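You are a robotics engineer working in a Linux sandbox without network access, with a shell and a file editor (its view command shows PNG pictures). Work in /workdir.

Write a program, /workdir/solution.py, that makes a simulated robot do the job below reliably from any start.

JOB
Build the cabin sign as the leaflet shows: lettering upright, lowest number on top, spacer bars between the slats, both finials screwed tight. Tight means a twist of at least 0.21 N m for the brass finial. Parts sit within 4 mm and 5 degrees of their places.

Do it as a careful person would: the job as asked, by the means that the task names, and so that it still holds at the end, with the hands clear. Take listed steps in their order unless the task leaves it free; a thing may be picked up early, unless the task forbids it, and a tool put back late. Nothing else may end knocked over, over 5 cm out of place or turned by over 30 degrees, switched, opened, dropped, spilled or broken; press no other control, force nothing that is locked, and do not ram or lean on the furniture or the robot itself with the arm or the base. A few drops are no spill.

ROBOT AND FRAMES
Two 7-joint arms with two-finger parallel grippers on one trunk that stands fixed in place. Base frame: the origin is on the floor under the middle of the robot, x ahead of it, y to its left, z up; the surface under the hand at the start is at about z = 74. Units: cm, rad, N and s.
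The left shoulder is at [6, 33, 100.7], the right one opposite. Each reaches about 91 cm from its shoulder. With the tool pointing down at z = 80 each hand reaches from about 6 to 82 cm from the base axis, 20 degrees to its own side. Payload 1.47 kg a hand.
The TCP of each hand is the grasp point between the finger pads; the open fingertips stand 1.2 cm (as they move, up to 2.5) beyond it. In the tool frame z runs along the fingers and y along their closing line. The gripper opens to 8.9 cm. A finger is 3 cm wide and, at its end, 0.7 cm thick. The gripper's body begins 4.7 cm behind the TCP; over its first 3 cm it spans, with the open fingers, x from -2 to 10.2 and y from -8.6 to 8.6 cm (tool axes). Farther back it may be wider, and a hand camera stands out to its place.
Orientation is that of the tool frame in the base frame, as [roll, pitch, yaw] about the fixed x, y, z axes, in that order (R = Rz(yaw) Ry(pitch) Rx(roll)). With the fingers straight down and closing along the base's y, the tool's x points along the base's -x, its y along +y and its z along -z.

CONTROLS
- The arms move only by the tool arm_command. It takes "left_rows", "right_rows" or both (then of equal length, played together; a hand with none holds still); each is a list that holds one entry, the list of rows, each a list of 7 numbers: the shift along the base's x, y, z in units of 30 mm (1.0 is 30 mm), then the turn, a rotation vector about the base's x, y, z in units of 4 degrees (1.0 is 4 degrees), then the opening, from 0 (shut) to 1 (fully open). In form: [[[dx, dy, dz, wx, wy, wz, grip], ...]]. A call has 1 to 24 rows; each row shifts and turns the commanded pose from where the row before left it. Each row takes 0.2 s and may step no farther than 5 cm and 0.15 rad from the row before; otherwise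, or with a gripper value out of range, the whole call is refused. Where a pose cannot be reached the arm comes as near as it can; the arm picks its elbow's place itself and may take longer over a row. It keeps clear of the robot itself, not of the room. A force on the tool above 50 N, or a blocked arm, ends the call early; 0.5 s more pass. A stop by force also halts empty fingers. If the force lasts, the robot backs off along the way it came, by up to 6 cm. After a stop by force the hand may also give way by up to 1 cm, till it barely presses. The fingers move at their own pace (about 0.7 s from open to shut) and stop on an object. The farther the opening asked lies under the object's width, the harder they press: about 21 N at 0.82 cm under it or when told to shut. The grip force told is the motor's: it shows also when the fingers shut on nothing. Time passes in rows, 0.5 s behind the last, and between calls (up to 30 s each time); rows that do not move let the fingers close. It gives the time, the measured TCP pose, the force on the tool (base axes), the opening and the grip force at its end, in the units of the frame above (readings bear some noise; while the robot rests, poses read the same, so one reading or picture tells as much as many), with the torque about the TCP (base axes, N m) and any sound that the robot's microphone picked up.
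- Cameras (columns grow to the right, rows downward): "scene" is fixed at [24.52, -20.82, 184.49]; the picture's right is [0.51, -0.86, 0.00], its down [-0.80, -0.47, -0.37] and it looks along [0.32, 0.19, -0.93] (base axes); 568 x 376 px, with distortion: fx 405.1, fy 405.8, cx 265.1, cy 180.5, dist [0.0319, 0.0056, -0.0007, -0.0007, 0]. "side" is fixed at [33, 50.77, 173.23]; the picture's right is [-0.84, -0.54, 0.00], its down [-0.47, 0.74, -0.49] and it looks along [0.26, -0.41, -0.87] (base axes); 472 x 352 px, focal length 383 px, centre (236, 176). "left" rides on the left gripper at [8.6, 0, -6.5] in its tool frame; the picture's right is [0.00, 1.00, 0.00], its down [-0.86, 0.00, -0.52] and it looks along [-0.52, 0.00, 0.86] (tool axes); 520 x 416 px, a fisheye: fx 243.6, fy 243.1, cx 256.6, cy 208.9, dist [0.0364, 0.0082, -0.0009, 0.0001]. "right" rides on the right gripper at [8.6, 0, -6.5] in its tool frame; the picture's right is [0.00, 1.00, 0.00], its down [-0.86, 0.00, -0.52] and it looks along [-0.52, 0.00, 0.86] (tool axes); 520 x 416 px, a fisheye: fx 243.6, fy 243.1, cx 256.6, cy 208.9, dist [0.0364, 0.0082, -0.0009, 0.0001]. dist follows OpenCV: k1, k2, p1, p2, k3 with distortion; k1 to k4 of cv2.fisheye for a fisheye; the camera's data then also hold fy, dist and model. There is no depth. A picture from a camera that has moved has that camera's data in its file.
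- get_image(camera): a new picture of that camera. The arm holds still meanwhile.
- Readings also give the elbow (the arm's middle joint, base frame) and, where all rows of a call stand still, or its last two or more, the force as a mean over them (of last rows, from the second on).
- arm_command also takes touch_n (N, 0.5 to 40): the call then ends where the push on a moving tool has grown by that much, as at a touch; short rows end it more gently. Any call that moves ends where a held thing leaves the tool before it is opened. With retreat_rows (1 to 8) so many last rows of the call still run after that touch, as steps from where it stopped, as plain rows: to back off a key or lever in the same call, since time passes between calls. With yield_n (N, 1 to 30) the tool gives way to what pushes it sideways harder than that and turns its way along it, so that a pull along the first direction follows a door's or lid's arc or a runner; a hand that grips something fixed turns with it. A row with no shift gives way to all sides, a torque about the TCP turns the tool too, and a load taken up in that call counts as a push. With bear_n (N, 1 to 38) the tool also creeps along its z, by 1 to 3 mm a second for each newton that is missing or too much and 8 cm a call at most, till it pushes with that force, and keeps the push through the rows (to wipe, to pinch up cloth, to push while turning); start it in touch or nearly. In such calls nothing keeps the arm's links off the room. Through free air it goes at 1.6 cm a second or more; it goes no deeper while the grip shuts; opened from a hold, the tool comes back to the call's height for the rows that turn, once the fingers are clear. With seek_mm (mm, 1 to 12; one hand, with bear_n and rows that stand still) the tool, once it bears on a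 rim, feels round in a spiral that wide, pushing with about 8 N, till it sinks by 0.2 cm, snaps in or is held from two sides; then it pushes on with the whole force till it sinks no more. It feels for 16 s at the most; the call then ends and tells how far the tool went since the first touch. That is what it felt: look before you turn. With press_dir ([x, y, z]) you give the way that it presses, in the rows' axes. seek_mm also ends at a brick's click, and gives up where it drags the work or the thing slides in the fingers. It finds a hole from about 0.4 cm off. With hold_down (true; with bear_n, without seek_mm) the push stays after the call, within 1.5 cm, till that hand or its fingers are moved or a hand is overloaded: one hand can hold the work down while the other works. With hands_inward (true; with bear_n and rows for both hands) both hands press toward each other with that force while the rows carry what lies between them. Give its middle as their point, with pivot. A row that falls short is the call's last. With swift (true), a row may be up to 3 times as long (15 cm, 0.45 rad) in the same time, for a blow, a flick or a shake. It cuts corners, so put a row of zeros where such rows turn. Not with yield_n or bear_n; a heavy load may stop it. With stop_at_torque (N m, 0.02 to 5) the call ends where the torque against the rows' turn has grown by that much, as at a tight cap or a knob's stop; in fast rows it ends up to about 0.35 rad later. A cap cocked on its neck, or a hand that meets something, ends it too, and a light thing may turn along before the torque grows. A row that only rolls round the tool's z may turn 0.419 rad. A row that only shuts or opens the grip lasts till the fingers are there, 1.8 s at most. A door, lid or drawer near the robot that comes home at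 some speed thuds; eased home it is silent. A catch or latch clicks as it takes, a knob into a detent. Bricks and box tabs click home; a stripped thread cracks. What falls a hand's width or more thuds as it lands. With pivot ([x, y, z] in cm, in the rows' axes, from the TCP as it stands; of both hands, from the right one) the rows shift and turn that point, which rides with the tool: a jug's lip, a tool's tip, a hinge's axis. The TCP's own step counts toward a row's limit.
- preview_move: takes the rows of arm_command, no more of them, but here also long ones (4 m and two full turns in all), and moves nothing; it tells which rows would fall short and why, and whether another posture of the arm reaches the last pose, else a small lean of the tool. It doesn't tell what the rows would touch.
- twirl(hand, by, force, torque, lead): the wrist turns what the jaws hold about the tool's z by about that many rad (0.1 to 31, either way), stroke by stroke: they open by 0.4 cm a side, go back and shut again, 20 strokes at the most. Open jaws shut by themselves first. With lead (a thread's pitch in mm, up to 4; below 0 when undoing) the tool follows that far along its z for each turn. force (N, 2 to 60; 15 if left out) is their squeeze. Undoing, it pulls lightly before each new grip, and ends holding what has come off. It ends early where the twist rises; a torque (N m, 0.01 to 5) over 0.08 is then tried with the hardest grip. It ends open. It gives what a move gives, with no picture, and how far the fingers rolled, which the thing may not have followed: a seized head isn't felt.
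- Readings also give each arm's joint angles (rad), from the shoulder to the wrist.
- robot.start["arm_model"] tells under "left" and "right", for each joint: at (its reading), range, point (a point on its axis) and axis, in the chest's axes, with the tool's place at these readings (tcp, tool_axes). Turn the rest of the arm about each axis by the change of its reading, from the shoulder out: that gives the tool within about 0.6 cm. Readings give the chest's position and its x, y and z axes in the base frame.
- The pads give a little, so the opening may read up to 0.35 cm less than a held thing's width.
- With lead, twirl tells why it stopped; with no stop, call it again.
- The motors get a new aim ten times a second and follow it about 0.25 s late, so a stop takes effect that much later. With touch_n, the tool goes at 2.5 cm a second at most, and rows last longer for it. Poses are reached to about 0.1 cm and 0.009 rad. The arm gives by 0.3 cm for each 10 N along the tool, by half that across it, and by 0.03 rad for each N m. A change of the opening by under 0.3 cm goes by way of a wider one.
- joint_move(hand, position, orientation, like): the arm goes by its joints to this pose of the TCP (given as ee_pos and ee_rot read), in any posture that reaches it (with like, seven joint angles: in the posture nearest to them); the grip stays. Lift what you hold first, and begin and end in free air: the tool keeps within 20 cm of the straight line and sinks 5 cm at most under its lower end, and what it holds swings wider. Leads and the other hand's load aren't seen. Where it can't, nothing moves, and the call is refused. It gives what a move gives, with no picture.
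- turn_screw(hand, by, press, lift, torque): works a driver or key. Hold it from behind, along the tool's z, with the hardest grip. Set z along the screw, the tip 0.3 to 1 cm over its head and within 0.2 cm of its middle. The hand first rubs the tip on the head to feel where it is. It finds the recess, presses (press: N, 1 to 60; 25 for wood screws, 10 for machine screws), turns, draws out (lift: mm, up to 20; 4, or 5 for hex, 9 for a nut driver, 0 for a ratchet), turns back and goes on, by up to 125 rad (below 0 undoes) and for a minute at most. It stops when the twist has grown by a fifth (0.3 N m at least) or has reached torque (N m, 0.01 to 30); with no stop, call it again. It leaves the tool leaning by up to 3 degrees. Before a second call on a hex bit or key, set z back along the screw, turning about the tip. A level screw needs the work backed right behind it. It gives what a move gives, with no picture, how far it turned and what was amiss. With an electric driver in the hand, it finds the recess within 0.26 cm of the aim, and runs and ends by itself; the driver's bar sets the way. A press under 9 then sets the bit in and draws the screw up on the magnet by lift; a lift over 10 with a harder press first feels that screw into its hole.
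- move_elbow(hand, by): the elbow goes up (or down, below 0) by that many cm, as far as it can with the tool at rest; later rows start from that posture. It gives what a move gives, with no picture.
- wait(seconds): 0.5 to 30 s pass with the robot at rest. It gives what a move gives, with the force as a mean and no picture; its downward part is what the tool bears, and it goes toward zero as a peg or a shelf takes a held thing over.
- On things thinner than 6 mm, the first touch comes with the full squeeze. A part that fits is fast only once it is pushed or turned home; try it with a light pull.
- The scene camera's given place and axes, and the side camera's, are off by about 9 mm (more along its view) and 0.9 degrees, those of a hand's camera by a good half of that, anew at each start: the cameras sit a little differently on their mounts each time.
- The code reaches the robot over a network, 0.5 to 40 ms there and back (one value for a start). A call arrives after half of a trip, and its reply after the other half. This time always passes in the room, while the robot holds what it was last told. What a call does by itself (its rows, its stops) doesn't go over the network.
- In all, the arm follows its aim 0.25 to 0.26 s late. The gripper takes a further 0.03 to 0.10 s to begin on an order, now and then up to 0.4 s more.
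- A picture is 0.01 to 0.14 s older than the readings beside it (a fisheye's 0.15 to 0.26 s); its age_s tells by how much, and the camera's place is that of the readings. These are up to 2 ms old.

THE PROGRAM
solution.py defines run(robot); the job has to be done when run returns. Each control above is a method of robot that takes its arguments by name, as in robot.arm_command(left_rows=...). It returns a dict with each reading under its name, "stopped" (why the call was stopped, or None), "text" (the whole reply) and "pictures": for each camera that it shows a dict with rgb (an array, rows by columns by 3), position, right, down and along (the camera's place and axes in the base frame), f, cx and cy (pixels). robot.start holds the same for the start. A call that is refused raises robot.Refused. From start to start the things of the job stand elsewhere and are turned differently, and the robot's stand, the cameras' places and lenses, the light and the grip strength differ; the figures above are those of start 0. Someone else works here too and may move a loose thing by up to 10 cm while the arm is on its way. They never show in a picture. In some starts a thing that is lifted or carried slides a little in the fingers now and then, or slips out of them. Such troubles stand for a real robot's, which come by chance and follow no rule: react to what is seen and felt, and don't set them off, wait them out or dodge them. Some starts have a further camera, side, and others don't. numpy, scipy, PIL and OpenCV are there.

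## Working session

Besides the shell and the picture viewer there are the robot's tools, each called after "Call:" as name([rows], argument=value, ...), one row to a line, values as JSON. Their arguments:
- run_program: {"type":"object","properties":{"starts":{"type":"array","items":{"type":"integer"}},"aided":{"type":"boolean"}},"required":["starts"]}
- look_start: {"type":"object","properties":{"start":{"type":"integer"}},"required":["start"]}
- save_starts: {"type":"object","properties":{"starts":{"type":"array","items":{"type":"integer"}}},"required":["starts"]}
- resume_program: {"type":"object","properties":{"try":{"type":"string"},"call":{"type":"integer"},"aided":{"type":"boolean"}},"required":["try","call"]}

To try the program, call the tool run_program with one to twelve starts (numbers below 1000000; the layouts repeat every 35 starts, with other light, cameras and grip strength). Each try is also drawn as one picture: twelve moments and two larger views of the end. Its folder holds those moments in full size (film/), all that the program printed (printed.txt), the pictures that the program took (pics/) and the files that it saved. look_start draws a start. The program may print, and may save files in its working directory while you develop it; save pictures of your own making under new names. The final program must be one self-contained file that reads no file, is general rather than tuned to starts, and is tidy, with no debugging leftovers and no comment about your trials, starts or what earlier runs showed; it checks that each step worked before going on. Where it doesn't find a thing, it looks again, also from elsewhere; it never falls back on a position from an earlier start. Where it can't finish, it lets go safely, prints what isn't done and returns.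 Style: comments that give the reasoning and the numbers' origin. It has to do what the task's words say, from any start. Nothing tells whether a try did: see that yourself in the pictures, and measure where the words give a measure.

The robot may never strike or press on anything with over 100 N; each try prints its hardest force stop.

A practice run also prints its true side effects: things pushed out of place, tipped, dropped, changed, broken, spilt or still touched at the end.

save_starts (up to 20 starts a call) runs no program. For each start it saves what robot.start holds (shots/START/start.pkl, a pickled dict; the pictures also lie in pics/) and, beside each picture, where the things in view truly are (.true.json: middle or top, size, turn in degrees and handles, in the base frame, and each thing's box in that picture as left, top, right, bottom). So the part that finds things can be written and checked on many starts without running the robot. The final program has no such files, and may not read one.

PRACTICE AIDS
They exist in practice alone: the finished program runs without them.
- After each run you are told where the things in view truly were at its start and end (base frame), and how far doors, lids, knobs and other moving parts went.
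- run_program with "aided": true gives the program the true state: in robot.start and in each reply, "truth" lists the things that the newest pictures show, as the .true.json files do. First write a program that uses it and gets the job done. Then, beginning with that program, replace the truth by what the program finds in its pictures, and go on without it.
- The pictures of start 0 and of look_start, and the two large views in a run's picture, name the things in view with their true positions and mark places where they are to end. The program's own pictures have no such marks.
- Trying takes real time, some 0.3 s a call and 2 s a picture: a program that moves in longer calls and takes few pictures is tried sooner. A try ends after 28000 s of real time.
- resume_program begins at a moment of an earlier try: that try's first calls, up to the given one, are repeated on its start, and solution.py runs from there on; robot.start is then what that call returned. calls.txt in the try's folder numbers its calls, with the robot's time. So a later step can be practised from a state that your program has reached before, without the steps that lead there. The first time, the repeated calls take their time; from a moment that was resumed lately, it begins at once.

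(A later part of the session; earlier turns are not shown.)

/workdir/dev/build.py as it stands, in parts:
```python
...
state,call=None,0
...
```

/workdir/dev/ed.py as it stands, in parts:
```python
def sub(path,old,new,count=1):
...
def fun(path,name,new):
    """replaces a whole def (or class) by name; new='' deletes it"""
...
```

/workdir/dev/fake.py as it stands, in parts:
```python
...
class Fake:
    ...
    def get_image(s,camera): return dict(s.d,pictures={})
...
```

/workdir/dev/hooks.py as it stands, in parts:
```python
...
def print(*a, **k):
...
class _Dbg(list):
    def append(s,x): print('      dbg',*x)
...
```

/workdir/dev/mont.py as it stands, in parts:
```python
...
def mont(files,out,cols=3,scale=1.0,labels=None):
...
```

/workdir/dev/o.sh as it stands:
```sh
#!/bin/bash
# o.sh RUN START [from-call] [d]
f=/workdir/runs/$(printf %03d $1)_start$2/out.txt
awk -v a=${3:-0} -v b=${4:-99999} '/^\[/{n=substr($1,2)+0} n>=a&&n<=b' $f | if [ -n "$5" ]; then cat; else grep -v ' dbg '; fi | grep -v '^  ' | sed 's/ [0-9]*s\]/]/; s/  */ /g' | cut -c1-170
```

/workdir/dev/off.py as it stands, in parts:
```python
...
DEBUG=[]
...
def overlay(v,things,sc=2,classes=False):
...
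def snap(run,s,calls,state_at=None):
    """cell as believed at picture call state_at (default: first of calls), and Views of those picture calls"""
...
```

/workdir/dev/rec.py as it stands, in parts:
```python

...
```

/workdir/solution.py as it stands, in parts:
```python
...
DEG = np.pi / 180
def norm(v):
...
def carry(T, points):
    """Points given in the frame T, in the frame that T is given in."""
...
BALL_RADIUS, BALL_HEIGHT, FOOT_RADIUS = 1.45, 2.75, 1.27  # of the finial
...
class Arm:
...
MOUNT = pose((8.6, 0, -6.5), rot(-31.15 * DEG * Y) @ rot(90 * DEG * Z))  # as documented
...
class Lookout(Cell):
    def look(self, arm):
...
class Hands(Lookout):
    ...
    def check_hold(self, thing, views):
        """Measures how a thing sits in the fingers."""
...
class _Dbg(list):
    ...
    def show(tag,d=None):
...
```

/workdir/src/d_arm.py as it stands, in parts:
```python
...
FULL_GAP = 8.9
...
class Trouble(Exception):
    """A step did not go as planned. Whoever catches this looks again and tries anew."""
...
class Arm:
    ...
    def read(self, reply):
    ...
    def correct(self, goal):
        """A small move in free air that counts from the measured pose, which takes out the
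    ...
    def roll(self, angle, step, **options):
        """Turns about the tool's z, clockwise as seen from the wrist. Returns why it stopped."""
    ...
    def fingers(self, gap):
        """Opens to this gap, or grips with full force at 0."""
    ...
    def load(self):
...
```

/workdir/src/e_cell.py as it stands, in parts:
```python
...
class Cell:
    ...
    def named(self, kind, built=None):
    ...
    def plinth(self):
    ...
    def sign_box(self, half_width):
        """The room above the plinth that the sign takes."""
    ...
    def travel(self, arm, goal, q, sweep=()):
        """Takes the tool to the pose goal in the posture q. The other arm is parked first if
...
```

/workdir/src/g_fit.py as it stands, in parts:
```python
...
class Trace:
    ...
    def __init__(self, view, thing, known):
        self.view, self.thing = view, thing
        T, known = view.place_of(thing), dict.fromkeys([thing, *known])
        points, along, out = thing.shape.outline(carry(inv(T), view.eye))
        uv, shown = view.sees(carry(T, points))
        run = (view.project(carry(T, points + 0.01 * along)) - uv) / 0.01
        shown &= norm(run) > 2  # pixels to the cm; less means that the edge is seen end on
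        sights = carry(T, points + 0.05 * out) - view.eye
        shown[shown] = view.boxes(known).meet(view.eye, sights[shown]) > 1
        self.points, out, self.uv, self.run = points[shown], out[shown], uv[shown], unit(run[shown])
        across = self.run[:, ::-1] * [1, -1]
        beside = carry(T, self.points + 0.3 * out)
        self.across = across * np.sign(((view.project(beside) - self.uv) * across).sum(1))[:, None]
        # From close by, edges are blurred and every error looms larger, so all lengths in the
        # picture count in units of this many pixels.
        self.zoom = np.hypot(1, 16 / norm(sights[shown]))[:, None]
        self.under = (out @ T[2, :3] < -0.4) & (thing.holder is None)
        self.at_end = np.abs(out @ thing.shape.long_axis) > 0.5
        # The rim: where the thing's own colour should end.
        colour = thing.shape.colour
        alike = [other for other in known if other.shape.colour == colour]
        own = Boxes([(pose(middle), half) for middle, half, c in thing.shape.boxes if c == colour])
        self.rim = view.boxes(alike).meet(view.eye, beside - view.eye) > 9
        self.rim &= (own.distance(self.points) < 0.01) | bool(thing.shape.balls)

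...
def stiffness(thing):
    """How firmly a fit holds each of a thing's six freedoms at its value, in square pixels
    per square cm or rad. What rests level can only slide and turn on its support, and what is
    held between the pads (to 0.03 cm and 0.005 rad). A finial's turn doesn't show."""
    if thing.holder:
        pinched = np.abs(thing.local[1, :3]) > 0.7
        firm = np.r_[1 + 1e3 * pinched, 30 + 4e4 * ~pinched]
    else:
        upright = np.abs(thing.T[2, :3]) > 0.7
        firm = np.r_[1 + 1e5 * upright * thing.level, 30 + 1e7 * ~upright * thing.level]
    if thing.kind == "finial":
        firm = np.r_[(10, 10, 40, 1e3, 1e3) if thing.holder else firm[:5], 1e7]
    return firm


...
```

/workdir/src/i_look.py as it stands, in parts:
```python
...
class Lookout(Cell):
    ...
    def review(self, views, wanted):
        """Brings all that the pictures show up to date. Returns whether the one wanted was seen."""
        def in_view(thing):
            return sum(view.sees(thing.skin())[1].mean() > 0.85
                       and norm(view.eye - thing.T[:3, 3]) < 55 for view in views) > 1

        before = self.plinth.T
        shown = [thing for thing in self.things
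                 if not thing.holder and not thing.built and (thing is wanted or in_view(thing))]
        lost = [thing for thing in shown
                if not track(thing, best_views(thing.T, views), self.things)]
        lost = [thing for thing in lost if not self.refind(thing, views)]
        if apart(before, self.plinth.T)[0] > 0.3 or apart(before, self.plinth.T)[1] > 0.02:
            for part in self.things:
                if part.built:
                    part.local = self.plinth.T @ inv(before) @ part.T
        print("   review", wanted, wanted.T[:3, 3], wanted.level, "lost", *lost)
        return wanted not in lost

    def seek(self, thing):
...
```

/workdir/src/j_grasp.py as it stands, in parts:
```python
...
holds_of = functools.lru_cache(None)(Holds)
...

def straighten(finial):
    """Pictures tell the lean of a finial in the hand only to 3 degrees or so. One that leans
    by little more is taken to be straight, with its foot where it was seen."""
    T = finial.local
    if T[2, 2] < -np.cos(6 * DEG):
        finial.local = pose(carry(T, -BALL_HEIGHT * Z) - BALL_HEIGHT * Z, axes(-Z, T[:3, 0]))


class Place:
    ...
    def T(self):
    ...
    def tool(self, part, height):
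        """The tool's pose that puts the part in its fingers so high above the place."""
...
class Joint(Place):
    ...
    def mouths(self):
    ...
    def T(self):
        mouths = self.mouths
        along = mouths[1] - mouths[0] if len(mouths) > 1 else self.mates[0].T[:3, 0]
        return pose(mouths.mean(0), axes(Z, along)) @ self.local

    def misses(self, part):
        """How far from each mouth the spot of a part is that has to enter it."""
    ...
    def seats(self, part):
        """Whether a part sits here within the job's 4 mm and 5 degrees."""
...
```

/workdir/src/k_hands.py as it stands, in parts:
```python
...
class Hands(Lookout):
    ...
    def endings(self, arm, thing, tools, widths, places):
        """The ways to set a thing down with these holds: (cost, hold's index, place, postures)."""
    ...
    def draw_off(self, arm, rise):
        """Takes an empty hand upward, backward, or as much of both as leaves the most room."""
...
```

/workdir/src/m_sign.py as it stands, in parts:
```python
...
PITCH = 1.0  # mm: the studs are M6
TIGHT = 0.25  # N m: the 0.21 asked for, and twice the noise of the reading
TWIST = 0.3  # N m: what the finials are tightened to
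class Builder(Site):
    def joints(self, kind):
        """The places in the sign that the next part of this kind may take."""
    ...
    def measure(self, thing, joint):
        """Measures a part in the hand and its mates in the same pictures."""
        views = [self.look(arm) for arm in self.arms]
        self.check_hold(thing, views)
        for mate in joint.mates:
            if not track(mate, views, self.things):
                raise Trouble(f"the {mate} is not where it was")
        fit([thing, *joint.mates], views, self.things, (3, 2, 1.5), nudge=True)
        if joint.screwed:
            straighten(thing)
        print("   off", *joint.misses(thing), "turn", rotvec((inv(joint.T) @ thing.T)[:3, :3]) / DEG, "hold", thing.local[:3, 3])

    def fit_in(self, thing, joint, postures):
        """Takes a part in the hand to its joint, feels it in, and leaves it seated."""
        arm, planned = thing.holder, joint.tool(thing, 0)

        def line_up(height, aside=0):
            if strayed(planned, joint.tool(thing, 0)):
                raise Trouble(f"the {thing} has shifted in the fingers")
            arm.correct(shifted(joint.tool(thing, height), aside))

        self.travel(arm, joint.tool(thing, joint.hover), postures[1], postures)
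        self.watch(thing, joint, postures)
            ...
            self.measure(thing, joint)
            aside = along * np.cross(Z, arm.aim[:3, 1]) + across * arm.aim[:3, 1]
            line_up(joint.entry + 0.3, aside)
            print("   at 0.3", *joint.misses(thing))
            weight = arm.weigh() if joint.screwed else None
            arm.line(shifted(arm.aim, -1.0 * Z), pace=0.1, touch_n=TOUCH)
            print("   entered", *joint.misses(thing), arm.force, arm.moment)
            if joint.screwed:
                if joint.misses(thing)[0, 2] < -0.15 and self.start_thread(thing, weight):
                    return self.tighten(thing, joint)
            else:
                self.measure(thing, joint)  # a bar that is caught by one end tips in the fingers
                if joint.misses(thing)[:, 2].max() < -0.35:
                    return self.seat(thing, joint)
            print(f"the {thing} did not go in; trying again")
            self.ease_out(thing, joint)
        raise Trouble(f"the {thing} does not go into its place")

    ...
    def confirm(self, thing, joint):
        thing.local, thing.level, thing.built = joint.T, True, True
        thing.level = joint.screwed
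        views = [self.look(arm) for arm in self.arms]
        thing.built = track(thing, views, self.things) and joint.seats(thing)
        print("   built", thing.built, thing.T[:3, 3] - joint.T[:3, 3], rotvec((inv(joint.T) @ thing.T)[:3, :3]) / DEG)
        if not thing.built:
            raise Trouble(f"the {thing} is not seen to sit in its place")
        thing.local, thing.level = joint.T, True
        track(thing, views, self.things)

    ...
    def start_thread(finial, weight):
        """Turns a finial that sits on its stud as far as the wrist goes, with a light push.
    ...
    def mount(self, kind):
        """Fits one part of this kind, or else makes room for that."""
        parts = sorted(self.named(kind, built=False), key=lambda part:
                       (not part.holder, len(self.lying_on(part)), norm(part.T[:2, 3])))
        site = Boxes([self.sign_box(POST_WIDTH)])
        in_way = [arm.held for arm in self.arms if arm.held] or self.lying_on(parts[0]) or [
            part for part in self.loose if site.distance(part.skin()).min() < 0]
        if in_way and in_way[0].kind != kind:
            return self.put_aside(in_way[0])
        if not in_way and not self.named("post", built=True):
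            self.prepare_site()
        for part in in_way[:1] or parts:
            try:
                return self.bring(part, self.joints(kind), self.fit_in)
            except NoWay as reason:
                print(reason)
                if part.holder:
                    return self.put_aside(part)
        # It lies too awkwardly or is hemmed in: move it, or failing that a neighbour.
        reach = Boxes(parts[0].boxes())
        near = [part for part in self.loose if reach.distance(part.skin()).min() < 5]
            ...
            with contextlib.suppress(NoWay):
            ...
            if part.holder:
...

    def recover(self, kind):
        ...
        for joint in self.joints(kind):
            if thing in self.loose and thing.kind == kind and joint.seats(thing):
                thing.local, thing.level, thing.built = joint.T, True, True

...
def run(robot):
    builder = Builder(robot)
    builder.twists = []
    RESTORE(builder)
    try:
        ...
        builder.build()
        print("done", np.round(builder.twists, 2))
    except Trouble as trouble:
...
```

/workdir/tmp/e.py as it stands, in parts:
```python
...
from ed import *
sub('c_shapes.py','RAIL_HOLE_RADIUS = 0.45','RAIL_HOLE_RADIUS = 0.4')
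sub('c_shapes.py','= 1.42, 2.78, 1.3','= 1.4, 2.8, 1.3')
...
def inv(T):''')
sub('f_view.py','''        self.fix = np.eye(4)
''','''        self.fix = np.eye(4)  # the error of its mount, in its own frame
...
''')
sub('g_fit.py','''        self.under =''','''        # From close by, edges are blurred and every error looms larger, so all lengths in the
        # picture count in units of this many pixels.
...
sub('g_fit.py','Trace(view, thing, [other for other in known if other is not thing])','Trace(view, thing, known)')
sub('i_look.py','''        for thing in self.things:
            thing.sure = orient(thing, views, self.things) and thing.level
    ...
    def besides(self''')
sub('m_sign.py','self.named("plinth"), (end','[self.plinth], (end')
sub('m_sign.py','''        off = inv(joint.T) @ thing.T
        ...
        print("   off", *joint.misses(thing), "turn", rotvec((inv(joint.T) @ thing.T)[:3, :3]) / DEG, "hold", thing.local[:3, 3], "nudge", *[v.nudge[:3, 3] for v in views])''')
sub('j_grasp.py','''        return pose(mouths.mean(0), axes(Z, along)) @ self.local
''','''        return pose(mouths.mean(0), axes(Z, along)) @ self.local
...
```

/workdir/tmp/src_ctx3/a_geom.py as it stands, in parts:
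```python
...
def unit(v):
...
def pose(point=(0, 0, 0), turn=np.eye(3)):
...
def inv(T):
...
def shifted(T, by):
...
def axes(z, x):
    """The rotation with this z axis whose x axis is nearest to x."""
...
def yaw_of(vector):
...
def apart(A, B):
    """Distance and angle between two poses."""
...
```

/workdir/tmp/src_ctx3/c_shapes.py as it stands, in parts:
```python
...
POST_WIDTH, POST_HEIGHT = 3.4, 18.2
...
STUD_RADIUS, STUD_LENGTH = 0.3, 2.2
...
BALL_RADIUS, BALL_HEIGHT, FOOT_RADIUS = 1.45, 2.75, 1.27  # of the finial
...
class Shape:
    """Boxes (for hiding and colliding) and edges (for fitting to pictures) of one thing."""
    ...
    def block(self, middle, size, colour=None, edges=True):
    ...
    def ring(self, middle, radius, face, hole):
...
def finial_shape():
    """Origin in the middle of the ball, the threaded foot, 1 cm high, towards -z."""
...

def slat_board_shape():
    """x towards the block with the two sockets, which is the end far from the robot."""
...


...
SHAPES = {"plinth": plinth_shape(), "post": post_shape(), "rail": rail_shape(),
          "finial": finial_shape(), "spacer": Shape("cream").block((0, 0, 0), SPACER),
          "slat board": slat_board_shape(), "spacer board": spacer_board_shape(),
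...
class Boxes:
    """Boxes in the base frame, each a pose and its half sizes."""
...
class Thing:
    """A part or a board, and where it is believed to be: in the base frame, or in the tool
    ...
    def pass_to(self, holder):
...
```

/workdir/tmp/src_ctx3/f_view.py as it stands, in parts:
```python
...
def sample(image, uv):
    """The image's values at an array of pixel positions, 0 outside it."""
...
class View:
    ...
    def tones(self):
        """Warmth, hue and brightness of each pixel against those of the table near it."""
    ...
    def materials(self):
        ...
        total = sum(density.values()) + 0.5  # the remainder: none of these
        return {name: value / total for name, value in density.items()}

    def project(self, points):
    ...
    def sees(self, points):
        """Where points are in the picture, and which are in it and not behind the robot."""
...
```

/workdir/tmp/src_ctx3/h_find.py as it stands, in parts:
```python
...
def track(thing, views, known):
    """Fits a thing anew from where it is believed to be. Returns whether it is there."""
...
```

```bash
cd /workdir/dev && python - <<'E'
from ed import *
fun('m_sign.py','tighten','''
    def tighten(self, arm, finial, joint):
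        """Runs a started finial down, and then feels with the wrist that it holds the twist."""
        # It is taken anew by its middle, so that the wrist turns about the stud.
        finial.pass_to(None)
        arm.fingers(2 * BALL_RADIUS + 1.2)
        arm.correct(pose(joint.T[:3, 3] + 1.0 * Z, axes(-Z, arm.tool[:3, 0])))
        for _ in range(6):  # a call gives two and a half turns, and the thread takes about six
            reply = arm.call("twirl", hand=arm.side, by=31, torque=TWIST, lead=PITCH)
            print("   twirl", reply["stopped"], reply.get("fingers rolled"), reply.get("heard"), arm.tool[:3, 3] - joint.T[:3, 3])
            if reply["stopped"]:
                break
        arm.aim, arm.grip = arm.tool.copy(), arm.gap / FULL_GAP
        arm.fingers(0)
        twist = 0.0
        for _ in range(16):  # the wrist gives only 0.03 rad for each N m, so the steps are short
            arm.roll(0.01, 0.01)
            twist = max(twist, arm.moment[2])
            print("   twist", arm.moment, arm.force, arm.q[6])
            if twist > TWIST:
                break
        arm.fingers(2 * BALL_RADIUS + 1.6)
        self.draw_off(arm, 4.0)
        if twist < TIGHT:
            raise Trouble(f"the finial holds a twist of only {twist:.2f} N m")
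        print(f"the finial holds a twist of {twist:.2f} N m")
        self.confirm(finial, joint)

    def retighten(self, finial, joint):
        """Goes back to a finial that was left on its stud without being tight."""
        holds = holds_of("finial")
        for arm in self.arms:
            for _, k, _, postures in self.endings(arm, finial, holds.T, holds.width, [joint]):
                self.travel(arm, shifted(joint.T @ holds.T[k], joint.hover * Z), postures[1], postures)
                return self.tighten(arm, finial, joint)
        raise Trouble("no hand can get at the finial on its stud")
''')
sub('m_sign.py','return self.tighten(thing, joint)','return self.tighten(arm, thing, joint)')
sub('m_sign.py','''        site = Boxes([self.sign_box(POST_WIDTH)])
''','''        for part, joint in itertools.product(parts, self.joints(kind)):
            if joint.screwed and not part.holder and apart(part.T, joint.T)[0] < 1:
                return self.retighten(part, joint)
        site = Boxes([self.sign_box(POST_WIDTH)])
''')
sub('m_sign.py','''            if thing in self.loose and thing.kind == kind and joint.seats(thing):''','''            if thing in self.loose and thing.kind == kind != "finial" and joint.seats(thing):''')
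sub('m_sign.py','''    builder.twists = []
''','')
sub('m_sign.py','''print("done", np.round(builder.twists, 2))''','''print("the sign is built")''')
sub('m_sign.py','''        thing.local, thing.level, thing.built = joint.T, True, True
        thing.level = joint.screwed
''','''        """Looks whether a part that has been let go sits in its place."""
        thing.local, thing.level, thing.built = joint.T, False, True
''')
E
cd .. && python dev/build.py 11 34 413
```

```text
[('post', 45), ('post', 78), ('blue', 110), ('spacer', 143), ('red', 178), ('spacer', 222), ('black', 256), ('spacer', 313), ('green', 346), ('rail', 379), ('finial', 413)]
resume at call 413 finial
```

Call:
resume_program(try="011_start34", call=413)

```text
start 34: the program ran to its end; ended at 1075 s after 155 calls; force stops 0; side effects: none; picture: runs/015_start34/film.png
truly, at the start (base frame, cm): sign plinth middle [45.5, 6.7, 75.8], turned 79.0 degrees; grooved post middle [76.4, -4.3, 85.3], turned 157.0 degrees; grooved post middle [73.3, 4.8, 75.7], turned -114.0 degrees; blue name slat middle [52.3, -25.0, 76.6], turned -180.0 degrees; spacer bar middle [52.5, 47.3, 76.2], turned 178.0 degrees; red name slat middle [52.3, -15.8, 76.6], turned -180.0 degrees; spacer bar middle [52.3, 43.8, 76.2], turned 178.0 degrees; black name slat middle [58.5, -35.7, 75.0], turned 170.0 degrees; spacer bar middle [52.2, 40.2, 76.2], turned 178.0 degrees; green name slat middle [52.3, -20.4, 76.6], turned -180.0 degrees; top rail middle [55.4, 34.2, 76.2], turned 178.0 degrees; brass finial middle [68.9, 45.7, 76.9], turned 88.0 degrees; brass finial middle [68.6, 39.5, 76.9], turned 88.0 degrees; spacer board middle [55.7, 40.0, 74.8], turned -92.0 degrees; slat board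 middle [55.8, -22.7, 75.5], turned -90.0 degrees; cabin sign leaflet middle [85.5, 39.3, 87.3], turned -86.0 degrees
truly, at the end (base frame, cm): sign plinth middle [45.5, 6.7, 75.8], turned 79.0 degrees; grooved post middle [47.9, 19.4, 86.7], turned -104.0 degrees; grooved post middle [43.1, -6.1, 86.7], turned 76.0 degrees; blue name slat middle [45.5, 6.8, 79.4], turned -100.0 degrees; spacer bar middle [45.5, 6.7, 91.4], turned 80.0 degrees; red name slat middle [45.5, 6.6, 84.2], turned -100.0 degrees; spacer bar middle [45.5, 6.6, 86.6], turned -100.0 degrees; black name slat middle [45.5, 6.7, 89.0], turned 80.0 degrees; spacer bar middle [45.5, 6.7, 81.8], turned -100.0 degrees; green name slat middle [45.5, 6.7, 93.8], turned -100.0 degrees; top rail middle [45.6, 6.7, 96.4], turned 79.0 degrees; brass finial middle [43.1, -6.0, 99.1], turned -112.0 degrees; brass finial middle [47.9, 19.4, 99.1], turned -91.0 degrees; green plaque middle [27.1, -65.0, 95.7], turned -180.0 degrees
[472] the finial holds a twist of 0.28 N m
[499] the finial did not go in; trying again
[506] the finial did not go in; trying again
[513] the finial did not go in; trying again
[520] the finial did not go in; trying again
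[527] the finial did not go in; trying again
[534] the finial did not go in; trying again
[541] the finial did not go in; trying again
[563] the finial holds a twist of 0.41 N m
[566] the sign is built
[568] end; cpu 17 s, wall 397 s
```

```bash
cd /workdir; dev/o.sh 15 34
```

```text
[413] == checkpoint finial
[431] off [ 0.24 -0.4 2.23] turn [ -0.2 -0.02 -10.69] hold [0.09 0.05 0.45]
[437] off [-0.14 0.05 2.15] turn [-0.09 -0.18 0.54] hold [0.13 0.01 0.46]
[441] off [0.06 0.05 1.23] turn [-0.09 -0.17 0.85] hold [0.11 0.01 0.46]
[442] at 0.3 [0.01 0.02 0.33]
[444] entered [-0.04 -0.08 -0.27] [-0.2 0.8 1.1] [ 0.01 -0.04 0. ]
[448] pull 0.67 [-0.07 -0.02 -4.09]
[452] twirl None 18.85 None [-0.1 0.09 0.85]
[453] twirl the twist at the wrist rose to the torque asked for 13.788 None [-0.16 0.02 0.65]
[455] twist [ 0.06 -0.03 -0.02] [-0.1 0.1 0.1] -0.126
[456] twist [0.03 0.03 0.03] [ 0. -1.4 -0.8] -0.133
[457] twist [-0.05 0. 0.13] [ 0. -1.5 -0.1] -0.147
[458] twist [ 0.04 -0.01 0.18] [ 0.4 -1.6 -0.2] -0.148
[459] twist [0.05 0.03 0.26] [-0.4 -1.5 0.8] -0.157
[460] twist [ 0.04 -0.01 0.25] [-0.5 -1. -0.5] -0.166
[461] twist [ 0. -0.04 0.27] [ 1.5 -1.5 -1.1] -0.176
[462] twist [ 0.01 -0.02 0.26] [ 0. -1.1 -0.1] -0.185
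[463] twist [-0.03 -0.03 0.26] [ 0. -0.8 -0.1] -0.201
[464] twist [0.02 0.01 0.25] [-0.2 -0.5 0.3] -0.209
[465] twist [-0.01 -0.01 0.28] [ 0.1 -1.7 0.1] -0.218
[466] twist [-0.01 0. 0.27] [ 0.9 -0.8 0.5] -0.229
[467] twist [-0.01 0.01 0.26] [ 0.8 -0.4 -0.6] -0.237
[468] twist [-0.02 -0.03 0.27] [-0.3 -1.2 -0.5] -0.248
[469] twist [-0.02 -0.02 0.23] [ 0. -1. -0.5] -0.258
[470] twist [0.03 0.03 0.28] [ 0.8 -1.8 -0.7] -0.269
[472] the finial holds a twist of 0.28 N m
[475] built True [-0.09 -0.04 0.06] [0.38 0.96 0.02]
[475] == checkpoint finial
[492] off [0.01 0.28 2.24] turn [0.04 0.32 2.75] hold [0.1 0.04 0.51]
[496] off [-0.09 0.07 1.19] turn [-0.15 -0.12 1.6 ] hold [0.1 0.04 0.52]
[497] at 0.3 [ 0.01 -0.01 0.27]
[499] entered [ 0.03 -0.02 0.08] [0.2 0. 1. ] [ 0.01 0. -0.02]
[499] the finial did not go in; trying again
[503] off [-0.03 -0.03 1.23] turn [ 0.33 -0.32 -0.28] hold [0.1 0.05 0.5 ]
[504] at 0.3 [-0.01 -0.03 0.25]
[506] entered [-0.01 -0.03 0.13] [-0.5 0.2 -0.1] [ 0. -0.01 0.02]
[506] the finial did not go in; trying again
[510] off [0.03 0.07 1.2 ] turn [-0.14 -0.12 -1.3 ] hold [0.1 0.04 0.5 ]
[511] at 0.3 [0.04 0.11 0.33]
[513] entered [-0. 0.11 0.11] [-0.1 0.3 0.5] [ 0.02 0. -0.01]
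[513] the finial did not go in; trying again
[517] off [0.05 0.03 1.14] turn [-0.11 -0.09 0.96] hold [0.1 0.05 0.5 ]
[518] at 0.3 [ 0.02 -0.09 0.39]
[520] entered [ 0.04 -0.1 0.15] [-0.6 0.4 -0.2] [0.01 0. 0.01]
[520] the finial did not go in; trying again
[524] off [0.04 0.02 1.17] turn [-0.11 -0.07 -0.58] hold [0.11 0.05 0.49]
[525] at 0.3 [-0.02 0.07 0.26]
[527] entered [ 0.02 -0.03 0.12] [0.2 0.4 0. ] [0.01 0. 0.03]
[527] the finial did not go in; trying again
[531] off [ 0.1 -0.09 1.24] turn [-0.24 -0.18 0.13] hold [0.1 0.06 0.51]
[532] at 0.3 [-0.08 0.02 0.3 ]
[534] entered [-0.08 0.02 0.11] [-0.7 -0.2 0.1] [-0.06 0. -0.01]
[534] the finial did not go in; trying again
[538] off [0.06 0.17 1.27] turn [-0.27 -0.22 -1.58] hold [0.1 0.05 0.5 ]
[539] at 0.3 [-0.03 0.21 0.31]
[541] entered [0.01 0.21 0.12] [-0.8 0.2 0.5] [-0.01 0.02 0.02]
[541] the finial did not go in; trying again
[545] off [-0.09 -0.01 1.21] turn [-0.03 0.22 1.85] hold [0.09 0.04 0.52]
[546] at 0.3 [-0.06 -0.15 0.25]
[548] entered [ 0.08 -0.09 -0.31] [-1.1 -0.9 -0.4] [ 0.01 -0.07 0.02]
[552] pull 0.81 [ 0.54 0.43 -4.6 ]
[556] twirl None 15.708 None [ 0.04 -0.09 0.79]
[557] twirl None 15.708 None [ 0.2 -0.18 0.63]
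[558] twirl the twist at the wrist rose to the torque asked for 1.501 None [ 0.04 -0.06 0.62]
[560] twist [-0.01 0. 0.22] [-0.1 0.2 0.5] -0.895
[561] twist [0. 0.02 0.41] [-0.1 0.6 0.1] -0.901
[563] the finial holds a twist of 0.41 N m
[566] built True [ 0.06 0.06 -0.03] [2.14 0.37 0.02]
[566] the sign is built
[568] end; cpu 17 s, wall 397 s
```

```bash
cd /workdir/dev && cat > calls.py <<'E'
# calls.py RUN START FROM TO [keys...]
import sys; from logs import *
L=load(sys.argv[1],sys.argv[2]); a,b=map(int,sys.argv[3:5]); keys=sys.argv[5:] or ['ee_pos','finger_gap','contact_force']; n=0
for name,kw,d,t in L[1:]:
    if name=='note':
        if kw['tag']=='state': n=d[1]
        continue
    n+='refused' not in d
    if a<=n<=b:
        h=kw.get('hand') or kw.get('camera') or next((k[:-5] for k in kw if k.endswith('_rows')),None)
        if h: hand=h
        if 'refused' in d: print(n,name,'REFUSED',d['refused'][:150]); continue
        if name=='wait' and not d.get('heard'): continue
        print(n,name[:7],hand[0],*([] if name=='get_image' else [d.get(f'{hand}_{k}') for k in keys]),(d.get('stopped') or '')[:70],d.get('heard') or '')
E
python calls.py 15 34 452 464 ee_pos finger_gap grasp_force; python calls.py 15 34 558 561 ee_pos finger_gap grasp_force;  python calls.py 14 34 456 462 ee_pos finger_gap grasp_force
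```

```text
452 twirl l [47.85, 19.56, 100.48] 4.17 0.1  
453 twirl l [47.79, 19.49, 100.28] 4.2 0.2 the twist at the wrist rose to the torque asked for 
454 arm_com l [47.8, 19.54, 100.29] 2.83 28.0  
455 arm_com l [47.79, 19.52, 100.29] 2.83 28.2  
456 arm_com l [47.79, 19.5, 100.29] 2.83 28.4  
457 arm_com l [47.86, 19.54, 100.28] 2.83 27.3  
458 arm_com l [47.86, 19.52, 100.28] 2.83 28.1  
459 arm_com l [47.86, 19.5, 100.28] 2.83 27.6  
460 arm_com l [47.86, 19.49, 100.28] 2.83 27.5  
461 arm_com l [47.8, 19.49, 100.3] 2.83 28.4  
462 arm_com l [47.81, 19.49, 100.3] 2.83 27.8  
463 arm_com l [47.82, 19.49, 100.3] 2.83 28.2  
464 arm_com l [47.82, 19.47, 100.3] 2.83 27.5  
558 twirl l [43.09, -6.02, 100.3] 4.17 0.1 the twist at the wrist rose to the torque asked for 
559 arm_com l [43.09, -6.02, 100.31] 2.81 27.8  
560 arm_com l [43.1, -6.02, 100.31] 2.81 28.2  
561 arm_com l [43.1, -6.01, 100.31] 2.81 27.5  
456 twirl l [42.88, -6.01, 100.64] 4.19 0.0 the twist at the wrist rose to the torque asked for 
457 get_ima r  
459 arm_com l [42.9, -5.98, 100.65] 2.8 27.7  
460 get_ima r  
462 arm_com l [42.87, -6.02, 100.65] 2.8 27.6  
```

```bash
cd /workdir/dev && python - <<'E'
from ed import *
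fun('j_grasp.py','straighten','''
def straighten(finial, depth):
    """The camera beside the fingers sees well in which direction a finial's foot is, but its
    distance only to 0.4 cm and its lean to 3 degrees. Unless the pictures plainly say otherwise,
    the finial is taken to be straight, with its foot at this depth along the tool's z."""
    T, eye = finial.local, MOUNT[:3, 3]
    foot = carry(T, -BALL_HEIGHT * Z)
    if T[2, 2] < -np.cos(6 * DEG):
        if abs(foot[2] - depth) < 0.35:
            foot = eye + (foot - eye) * (depth - eye[2]) / (foot[2] - eye[2])
        finial.local = pose(foot - BALL_HEIGHT * Z, axes(-Z, T[:3, 0]))


def foot_depth(finial):
    return carry(finial.local, -BALL_HEIGHT * Z)[2]
''')
sub('m_sign.py','''        views = [self.look(arm) for arm in self.arms]
        self.check_hold(thing, views)
''','''        views, depth = [self.look(arm) for arm in self.arms], foot_depth(thing)
        self.check_hold(thing, views)
''')
sub('m_sign.py','straighten(thing)','straighten(thing, depth)')
sub('m_sign.py','''                if joint.misses(thing)[0, 2] < -0.15 and self.start_thread(thing, weight):
                    return self.tighten(arm, thing, joint)
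''','''                height = joint.misses(thing)[0, 2]
                if height > -0.22:  # it sinks by 0.45 cm where it meets the stud's middle
                    straighten(thing, foot_depth(thing) + height)
                elif self.start_thread(thing, weight):
                    return self.tighten(arm, thing, joint)
''')
sub('m_sign.py','''        arm.fingers(2 * BALL_RADIUS + 1.6)
''','''        # The post has turned along by the 3 degrees of play in its mortise. Turning it back
        # takes next to no twist, so the thread stays as it is.
        arm.roll(-0.06, 0.01, stop_at_torque=twist + 0.08)
        print("   back", arm.moment, arm.q[6])
        arm.fingers(2 * BALL_RADIUS + 1.6)
''')
E
python - <<'E'
from logs import *
for r,s in ((11,1),(8,31),(11,34),(7,None),(6,None),(5,None)):
    try: L=load(r,s)
    except Exception: continue
    print(r,s,{h:sorted({(round(d[h+'_finger_gap']),round(d[h+'_grasp_force'])) for n,k,d,t in L if isinstance(d,dict) and d.get(h+'_grasp_force',0)>8}) for h in('left','right')})
E
cd .. && python dev/build.py 11 34 413 && cat >> solution.py <<'E'
_call=Arm.call
def _call2(a,control,**kw):
    d=_call(a,control,**kw)
    rows=kw.get('left_rows')
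    if control=='twirl' or rows and rows[0][0][5] and not any(rows[0][0][:3]):
        d2=a.robot.get_image(camera='right')
        print('    true',[(t['centre'],t['yaw']) for t in d2.get('truth',[]) if ('finial' in t['name'] or 'post' in t['name']) and norm(np.array(t['centre'][:2])-a.tool[:2,3])<6])
    return d
Arm.call=_call2
E
```

```text
11 1 {'left': [], 'right': [(0, 16), (0, 18), (3, 22), (3, 23)]}
8 31 {'left': [], 'right': [(3, 24), (3, 25)]}
11 34 {'left': [(1, 27), (1, 28), (3, 28), (4, 27), (4, 28)], 'right': [(1, 27), (1, 28), (1, 29), (3, 28), (4, 28)]}
7 None {'left': [], 'right': []}
6 None {'left': [(0, 14), (0, 16), (0, 17)], 'right': []}
5 None {'left': [(0, 14), (0, 15), (0, 16), (0, 17)], 'right': [(0, 16), (0, 17), (3, 19), (3, 20)]}
[('post', 45), ('post', 78), ('blue', 110), ('spacer', 143), ('red', 178), ('spacer', 222), ('black', 256), ('spacer', 313), ('green', 346), ('rail', 379), ('finial', 413)]
resume at call 413 finial
```

Call:
resume_program(try="011_start34", call=413, aided=true)

```text
start 34: the program ran to its end; ended at 1108 s after 263 calls; force stops 0; side effects: none; picture: runs/016_start34/film.png
truly, at the start (base frame, cm): sign plinth middle [45.5, 6.7, 75.8], turned 79.0 degrees; grooved post middle [76.4, -4.3, 85.3], turned 157.0 degrees; grooved post middle [73.3, 4.8, 75.7], turned -114.0 degrees; blue name slat middle [52.3, -25.0, 76.6], turned -180.0 degrees; spacer bar middle [52.5, 47.3, 76.2], turned 178.0 degrees; red name slat middle [52.3, -15.8, 76.6], turned -180.0 degrees; spacer bar middle [52.3, 43.8, 76.2], turned 178.0 degrees; black name slat middle [58.5, -35.7, 75.0], turned 170.0 degrees; spacer bar middle [52.2, 40.2, 76.2], turned 178.0 degrees; green name slat middle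 [52.3, -20.4, 76.6], turned -180.0 degrees; top rail middle [55.4, 34.2, 76.2], turned 178.0 degrees; brass finial middle [68.9, 45.7, 76.9], turned 88.0 degrees; brass finial middle [68.6, 39.5, 76.9], turned 88.0 degrees; spacer board middle [55.7, 40.0, 74.8], turned -92.0 degrees; slat board middle [55.8, -22.7, 75.5], turned -90.0 degrees; cabin sign leaflet middle [85.5, 39.3, 87.3], turned -86.0 degrees
truly, at the end (base frame, cm): sign plinth middle [45.5, 6.7, 75.8], turned 79.0 degrees; grooved post middle [47.9, 19.5, 86.7], turned -103.0 degrees; grooved post middle [43.4, -6.1, 86.7], turned 80.0 degrees; blue name slat middle [45.5, 6.8, 79.4], turned -100.0 degrees; spacer bar middle [45.7, 6.6, 91.4], turned 81.0 degrees; red name slat middle [45.5, 6.6, 84.2], turned -100.0 degrees; spacer bar middle [45.6, 6.6, 86.6], turned -100.0 degrees; black name slat middle [45.6, 6.7, 89.0], turned 80.0 degrees; spacer bar middle [45.5, 6.7, 81.8], turned -100.0 degrees; green name slat middle [45.7, 6.7, 93.8], turned -99.0 degrees; top rail middle [45.8, 6.7, 96.4], turned 81.0 degrees; brass finial middle [59.2, 1.4, 76.1], turned 95.0 degrees; brass finial middle [47.9, 19.5, 99.1], turned -89.0 degrees; green plaque middle [27.1, -65.0, 95.7], turned -180.0 degrees
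[471] the finial holds a twist of 0.38 N m
[491] the post is not where it was
[510] the post is not where it was
[529] the post is not where it was
[548] the post is not where it was
[567] the post is not where it was
[586] the post is not where it was
[605] the post is not where it was
[624] the post is not where it was
[643] the post is not where it was
[662] the post is not where it was
[662] giving up: it has been tried ten times
[662] laying the finial on a free spot
[676] end; cpu 77 s, wall 453 s
```

```bash
cd /workdir; dev/o.sh 16 34 | grep -v 'at 0.3' | cut -c1-120
```

```text
[413] == checkpoint finial
[431] off [ 0.28 -0.47 2.11] turn [ -0.3 0.08 -10.93] hold [-0.08 0.03 0.64]
[437] off [-0.1 0. 2.16] turn [-0.01 -0.07 0.34] hold [-0.05 0. 0.64]
[441] off [ 0.14 -0.07 1.21] turn [-0.04 -0.08 0.3 ] hold [-0.05 0.04 0.64]
[444] entered [-0.04 -0.05 -0.37] [-0.2 -0.3 0.4] [ 0.08 -0.07 0.01]
[447] true [([47.9, 19.4, 86.7], -102.0), ([47.8, 19.4, 99.6], -5.0)]
[449] pull 0.67 [-0.03 0.02 -4.15]
[454] true [([47.9, 19.5, 86.7], -104.0), ([47.9, 19.5, 99.4], 175.0)]
[454] twirl None 15.708 None [-0.06 0.01 0.77]
[456] true [([47.9, 19.5, 86.7], -104.0), ([47.9, 19.4, 99.1], -5.0)]
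[456] twirl None 15.708 None [ 0.01 -0.09 0.63]
[458] true [([47.8, 19.5, 86.7], -103.0), ([47.8, 19.5, 99.1], -89.0)]
[458] twirl the twist at the wrist rose to the torque asked for 1.484 None [ 0.01 -0.03 0.59]
[461] true [([47.9, 19.5, 86.7], -103.0), ([47.9, 19.5, 99.1], -89.0)]
[461] twist [ 0.01 -0.04 -0.08] [-0.5 0.4 -0.1] -1.143
[463] true [([47.9, 19.5, 86.7], -104.0), ([47.9, 19.5, 99.1], -90.0)]
[463] twist [ 0.03 -0.01 0.07] [-1.1 -0.2 0.1] -1.154
[465] true [([47.9, 19.5, 86.7], -104.0), ([47.9, 19.5, 99.1], -90.0)]
[465] twist [-0.02 0.01 0.12] [-1.4 -2.5 -0.5] -1.162
[467] true [([47.9, 19.5, 86.7], -104.0), ([47.9, 19.5, 99.1], -90.0)]
[467] twist [-0.02 -0.01 0.38] [-1.3 -1.3 0. ] -1.169
[469] true [([47.9, 19.5, 86.7], -102.0), ([48.0, 19.5, 99.1], -88.0)]
[469] back [-0.05 -0.01 -0.18] -1.129
[471] the finial holds a twist of 0.38 N m
[474] built True [-0.11 0.13 -0.13] [ 4.84 -0.21 0.02]
[474] == checkpoint finial
[491] the post is not where it was
[504] review plinth [45.42 6.66 75.79] True lost
[504] == checkpoint finial
[510] the post is not where it was
[523] review plinth [45.41 6.68 75.79] True lost
[523] == checkpoint finial
[529] the post is not where it was
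[542] review plinth [45.4 6.66 75.79] True lost
[542] == checkpoint finial
[548] the post is not where it was
[561] review plinth [45.4 6.66 75.79] True lost
[561] == checkpoint finial
[567] the post is not where it was
[580] review plinth [45.41 6.67 75.79] True lost
[580] == checkpoint finial
[586] the post is not where it was
[599] review plinth [45.41 6.67 75.79] True lost
[599] == checkpoint finial
[605] the post is not where it was
[618] review plinth [45.41 6.67 75.79] True lost
[618] == checkpoint finial
[624] the post is not where it was
[637] review plinth [45.4 6.65 75.79] True lost
[637] == checkpoint finial
[643] the post is not where it was
[656] review plinth [45.42 6.66 75.79] True lost
[656] == checkpoint finial
[662] the post is not where it was
[662] giving up: it has been tried ten times
[662] laying the finial on a free spot
[676] end; cpu 77 s, wall 453 s
```

```bash
cd /workdir/dev && export OMP_NUM_THREADS=1; ./o.sh 16 34 474 510 d | head -20; python see.py x1.5 16:34:489,491
```

```text
[474] dbg track finial [33.51 0.61 0.5 ]
[474] dbg -> [33.51 0.61 0.5 ] [0.21 0.09]
[474] built True [-0.11 0.13 -0.13] [ 4.84 -0.21 0.02]
[474] dbg track finial [35.05 0.63 0.56]
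[474] dbg -> [35.05 0.63 0.56] [0.1 0. ]
[474] == checkpoint finial
[478] dbg track finial [20.73 0.61 0.67]
[478] dbg -> [20.73 0.61 0.67] [0.11 0. ]
[491] dbg track finial [13.83 0.47 0.52]
[491] dbg -> [13.83 0.47 0.52] [0.06 0. ]
[491] dbg track post [5.56 0.26 0.37]
[491] dbg -> [5.56 0.26 0.37] [0.28 0.04]
[491] the post is not where it was
[504] dbg track plinth [96.43 0.47 0.54]
[504] dbg -> [96.43 0.47 0.54] [0.1 0. ]
[504] review plinth [45.42 6.66 75.79] True lost
[504] == checkpoint finial
[510] dbg track finial [13.13 0.46 0.52]
[510] dbg -> [13.13 0.46 0.52] [0.05 0. ]
[510] dbg track post [5.28 0.25 0.37]
```

View /workdir/tmp/a.png

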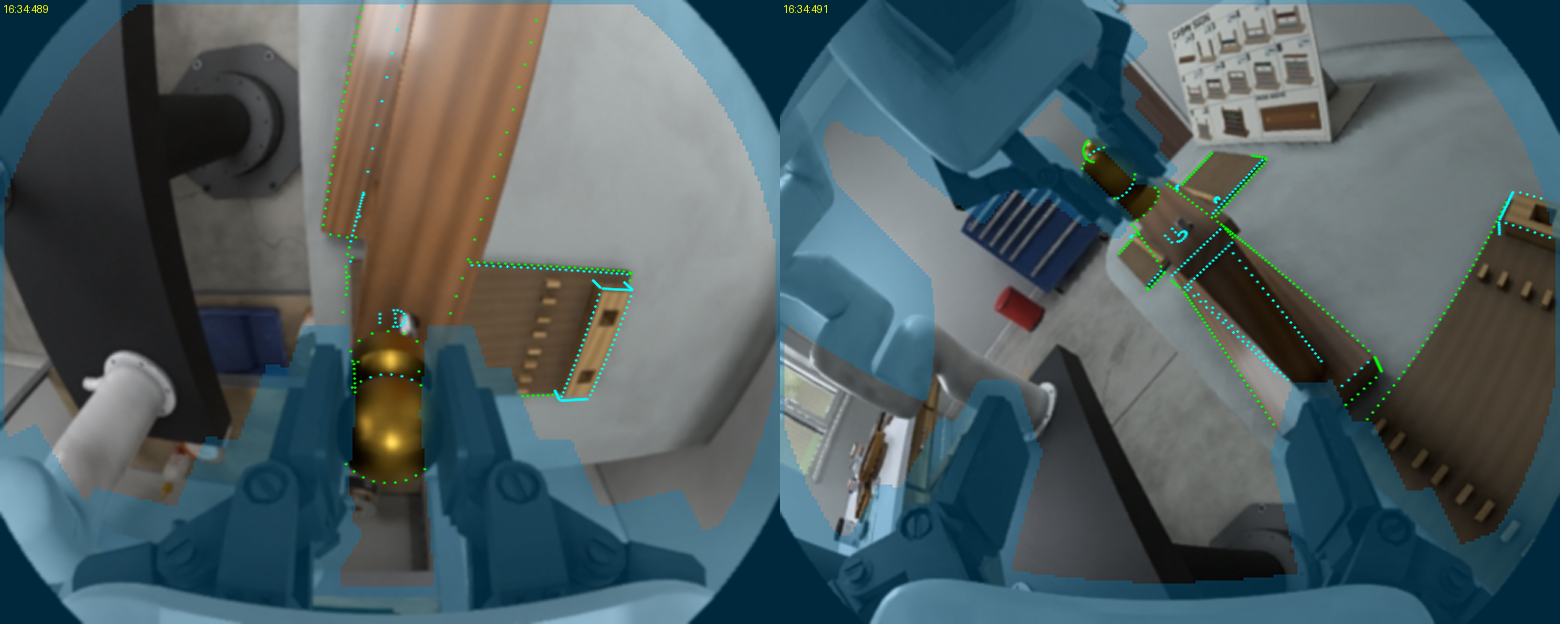

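```bash
cd /workdir/dev && export OMP_NUM_THREADS=1; python - <<'E'
from ed import *
sub('m_sign.py','''        # The post has turned along by the 3 degrees of play in its mortise. Turning it back
        # takes next to no twist, so the thread stays as it is.
        arm.roll(-0.06, 0.01, stop_at_torque=twist + 0.08)
        print("   back", arm.moment, arm.q[6])
''','')
sub('g_fit.py','''    if thing.kind == "finial":
        firm =''','''    if thing.kind == "post" and thing.built:
        firm[3:5] = 2e4  # it can lean by 2 degrees in its mortise
    if thing.kind == "finial":
        firm =''')
sub('m_sign.py','''        for mate in joint.mates:
            if not track''','''        for rail in self.named("rail", built=True):
            track(rail, views, self.things)
        for mate in joint.mates:
            if not track''')
sub('m_sign.py','''        # It is taken anew by its middle, so that the wrist turns about the stud.
        finial.pass_to(None)
        arm.fingers(2 * BALL_RADIUS + 1.2)
        arm.correct(pose(joint.T[:3, 3] + 1.0 * Z, axes(-Z, arm.tool[:3, 0])))
''','''        # The finial is taken anew by its middle, so that the wrist turns about the stud, and
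        # plumb above the post's foot, so that the post is not clamped leaning.
        plumb = carry(joint.mates[0].T, -POST_HEIGHT / 2 * Z) * [1, 1, 0] + joint.T[2, 3] * Z
        if finial.holder:
            arm.correct(shifted(arm.tool, (plumb - finial.T[:3, 3]) * [1, 1, 0]))
        finial.pass_to(None)
        arm.fingers(2 * BALL_RADIUS + 1.6)
        arm.correct(pose(plumb + 1.0 * Z, axes(-Z, arm.tool[:3, 0])))
''')
sub('m_sign.py','torque=TWIST, lead','torque=TIGHT, lead')
sub('m_sign.py','''        thing.local, thing.level, thing.built = joint.T, False, True
        views = [self.look(arm) for arm in self.arms]
''','''        thing.local, thing.level, thing.built = joint.T, joint.screwed, True
        views = [self.look(arm) for arm in self.arms]
        for mate in joint.mates:
            track(mate, views, self.things)
''')
sub('i_look.py','''        if apart(before, self.plinth.T)[0] > 0.3 or apart(before, self.plinth.T)[1] > 0.02:
            for part in self.things:
                if part.built:
                    part.local = self.plinth.T @ inv(before) @ part.T
''','''        for part in self.things:
            if part.built:  # it goes where the plinth goes
                part.local = self.plinth.T @ inv(before) @ part.T
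                if in_view(part):
                    track(part, views, self.things)
''')
sub('m_sign.py','''    def fit_in(self, thing, joint, postures):
        """Takes a part in the hand to its joint, feels it in, and leaves it seated."""
''','''    def fit_in(self, thing, joint, postures):
        """Takes a part in the hand to its joint, feels it in, and leaves it seated."""
''')
sub('j_grasp.py','''        along = mouths[1] - mouths[0] if len(mouths) > 1 else self.mates[0].T[:3, 0]
''','''        along = mouths[-1] - mouths[0]
        if len(mouths) == 1:
            along = X if self.screwed else self.mates[0].T[:3, 0]
''')
E
cat > ../tmp/m1.py <<'E'
exec(open('/workdir/dev/off.py').read())
for run,calls in ((16,[489,491]),(16,[429,431]),(15,[490,492]),(15,[494,496]),(15,[543,545])):
    cell,views=snap(run,34,calls); f=cell.left.held; post=min(cell.named('post'),key=lambda p:norm(p.T[:3,3]-f.T[:3,3])); DEBUG.clear()
    b=carry(post.T,11.3*Z); y=yaw_of(post.T[:3,0])/DEG
    track(cell.named('rail')[0],views,cell.things); ok=track(post,views,cell.things)
    print(run,calls,ok,DEBUG[-1][1],b,'->',carry(post.T,11.3*Z),'lean',post.T[:2,2]/DEG,'yaw',round(y,1),round(yaw_of(post.T[:3,0])/DEG,1))
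E
python ../tmp/m1.py
```

```text
16 [489, 491] False [9.52 0.29 0.35] [42.87 -5.76 98.  ] -> [42.87 -5.76 98.  ] lean [-0. -0.] yaw 90.6 90.6
16 [429, 431] True [26.93  0.46  0.76] [43.1 -6.1 98. ] -> [42.85 -5.89 98.  ] lean [-0.06  0.04] yaw 79.9 90.0
15 [490, 492] True [22.12  0.53  0.72] [42.9  -5.72 98.  ] -> [42.95 -5.92 98.  ] lean [-0.18 -0.01] yaw 90.3 87.5
15 [494, 496] True [38.49  0.58  0.5 ] [42.9  -5.72 98.  ] -> [43.12 -5.87 98.  ] lean [ 0.06 -0.03] yaw 90.3 83.1
15 [543, 545] True [37.49  0.44  0.44] [42.95 -5.88 98.  ] -> [42.7  -6.32 98.  ] lean [-0.05  0.02] yaw 86.9 94.6
```

```bash
cd /workdir/dev && export OMP_NUM_THREADS=1; python - <<'E'
from ed import *
sub('c_shapes.py','''def slat_board_shape():''','''def stud_shape():
    """The end of a post's stud that stands out of the rail, origin at its tip."""
    shape = Shape("steel").block((0, 0, -0.5), (0.4, 0.4, 0.9), edges=False)
    shape.rods = [(-z * Z, STUD_RADIUS) for z in np.linspace(0.05, 0.55, 6)]
    shape.ring(np.zeros(3), STUD_RADIUS, Z, hole=False)
    return shape


def slat_board_shape():''')
sub('c_shapes.py','''"finial": finial_shape(), "spacer"''','''"finial": finial_shape(), "stud": stud_shape(),
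          "spacer"''')
sub('g_fit.py','''| bool(thing.shape.balls)''','''| (thing.kind in ("finial", "stud"))''')
sub('g_fit.py','''        firm[3:5] = 2e4  # it can lean by 2 degrees in its mortise
    if thing.kind == "finial":''','''        firm[3:] = 5e4, 5e4, 1e4  # it can lean and turn by 2 or 3 degrees in its mortise
    if thing.kind in ("finial", "stud"):''')
sub('g_fit.py','''A finial's turn doesn't show.''','''A round thing's turn doesn't show.''')
sub('f_view.py','''        return {name: value / total for name, value in density.items()}''','''        steel = np.clip((0.4 - tones[..., 0]) / 0.2, 0, 1)  # it only has to be told from wood
        return {"steel": steel, **{name: value / total for name, value in density.items()}}''')
E
cat > ../tmp/m2.py <<'E'
exec(open('/workdir/dev/off.py').read())
def spot_stud(stud, views, known):
    grid = stud.T[:3, 3] + np.mgrid[-1:1.01:0.08, -1:1.01:0.08, :1].reshape(3, -1).T
    score = np.zeros(len(grid))
    for view in views:
        side = unit(np.cross(Z, view.eye - stud.T[:3, 3])); back = np.cross(Z, side)
        for offset, worth in ((0*Z, 1.5), (-0.4 * Z, 1.5), (0.55 * side, -1), (-0.55 * side, -1), (0.7 * back, -1)):
            uv, shown = view.sees(grid + offset)
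            score += worth * sample(view.chance["steel"], uv)
    stud.local = pose(grid[score.argmax()]); return score.max()
ims=[];lab=[]
for run,calls in ((16,[489,491]),(16,[429,431]),(16,[435,437]),(15,[490,492]),(15,[494,496]),(13,[429,431])):
    cell,views=snap(run,34,calls); f=cell.left.held; post=min(cell.named('post'),key=lambda p:norm(p.T[:3,3]-f.T[:3,3])); DEBUG.clear()
    out=[]
    for vs in (views[:1],views[1:],views):
        s=Thing('stud',pose(carry(post.T,11.3*Z))); s.level=s.built=True
        sc=spot_stud(s,vs,cell.things); g=s.T[:2,3].copy()
        ok=track(s,vs,[f]); out+=[round(sc,1),g,s.T[:2,3],DEBUG[-1][1][1],'|']
    print(run,calls,*out)
    for v in views:
        u=np.round(v.project(s.T[:3,3])).astype(int); w=22; sc=6; v.image=255*(v.image/180)**.7
        ims.append(overlay(v,[s,f],sc).crop(tuple(np.r_[u-w,u+w]*sc))); lab.append(str(v.n))
mont(ims,'/workdir/tmp/a.png',6,1,lab)
E
python ../tmp/m2.py
```

```text
16 [489, 491] 3.0 [43.39 -5.64] [43.65 -5.73] 0.59 | 2.7 [43.79 -5.96] [43.65 -6.24] 0.57 | 5.7 [43.79 -5.96] [43.69 -5.99] 0.62 |
16 [429, 431] 3.0 [42.9  -5.66] [43.12 -5.44] 0.57 | 2.7 [43.14 -5.9 ] [43.12 -5.98] 0.62 | 5.7 [43.14 -5.9 ] [43.14 -5.98] 0.7 |
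16 [435, 437] 3.0 [47.46 19.87] [47.57 19.91] 0.59 | 3.0 [48.02 19.47] [48.19 19.14] 0.61 | 5.9 [47.94 19.55] [47.88 19.67] 0.57 |
15 [490, 492] 3.0 [43.02 -5.84] [43.19 -5.59] 0.63 | 2.6 [43.18 -5.92] [43.14 -6.08] 0.58 | 5.4 [43.1  -5.84] [43.19 -5.69] 0.58 |
15 [494, 496] 2.6 [43.18 -5.92] [43.14 -6.08] 0.58 | 2.4 [43.1 -6. ] [43.1  -6.25] 0.56 | 5.0 [43.26 -6.  ] [43.12 -6.15] 0.61 |
13 [429, 431] 3.0 [42.98 -6.14] [43.12 -6.04] 0.72 | 2.9 [43.14 -5.98] [43.32 -6.33] 0.56 | 5.9 [43.14 -5.98] [43.12 -6.04] 0.67 |
```

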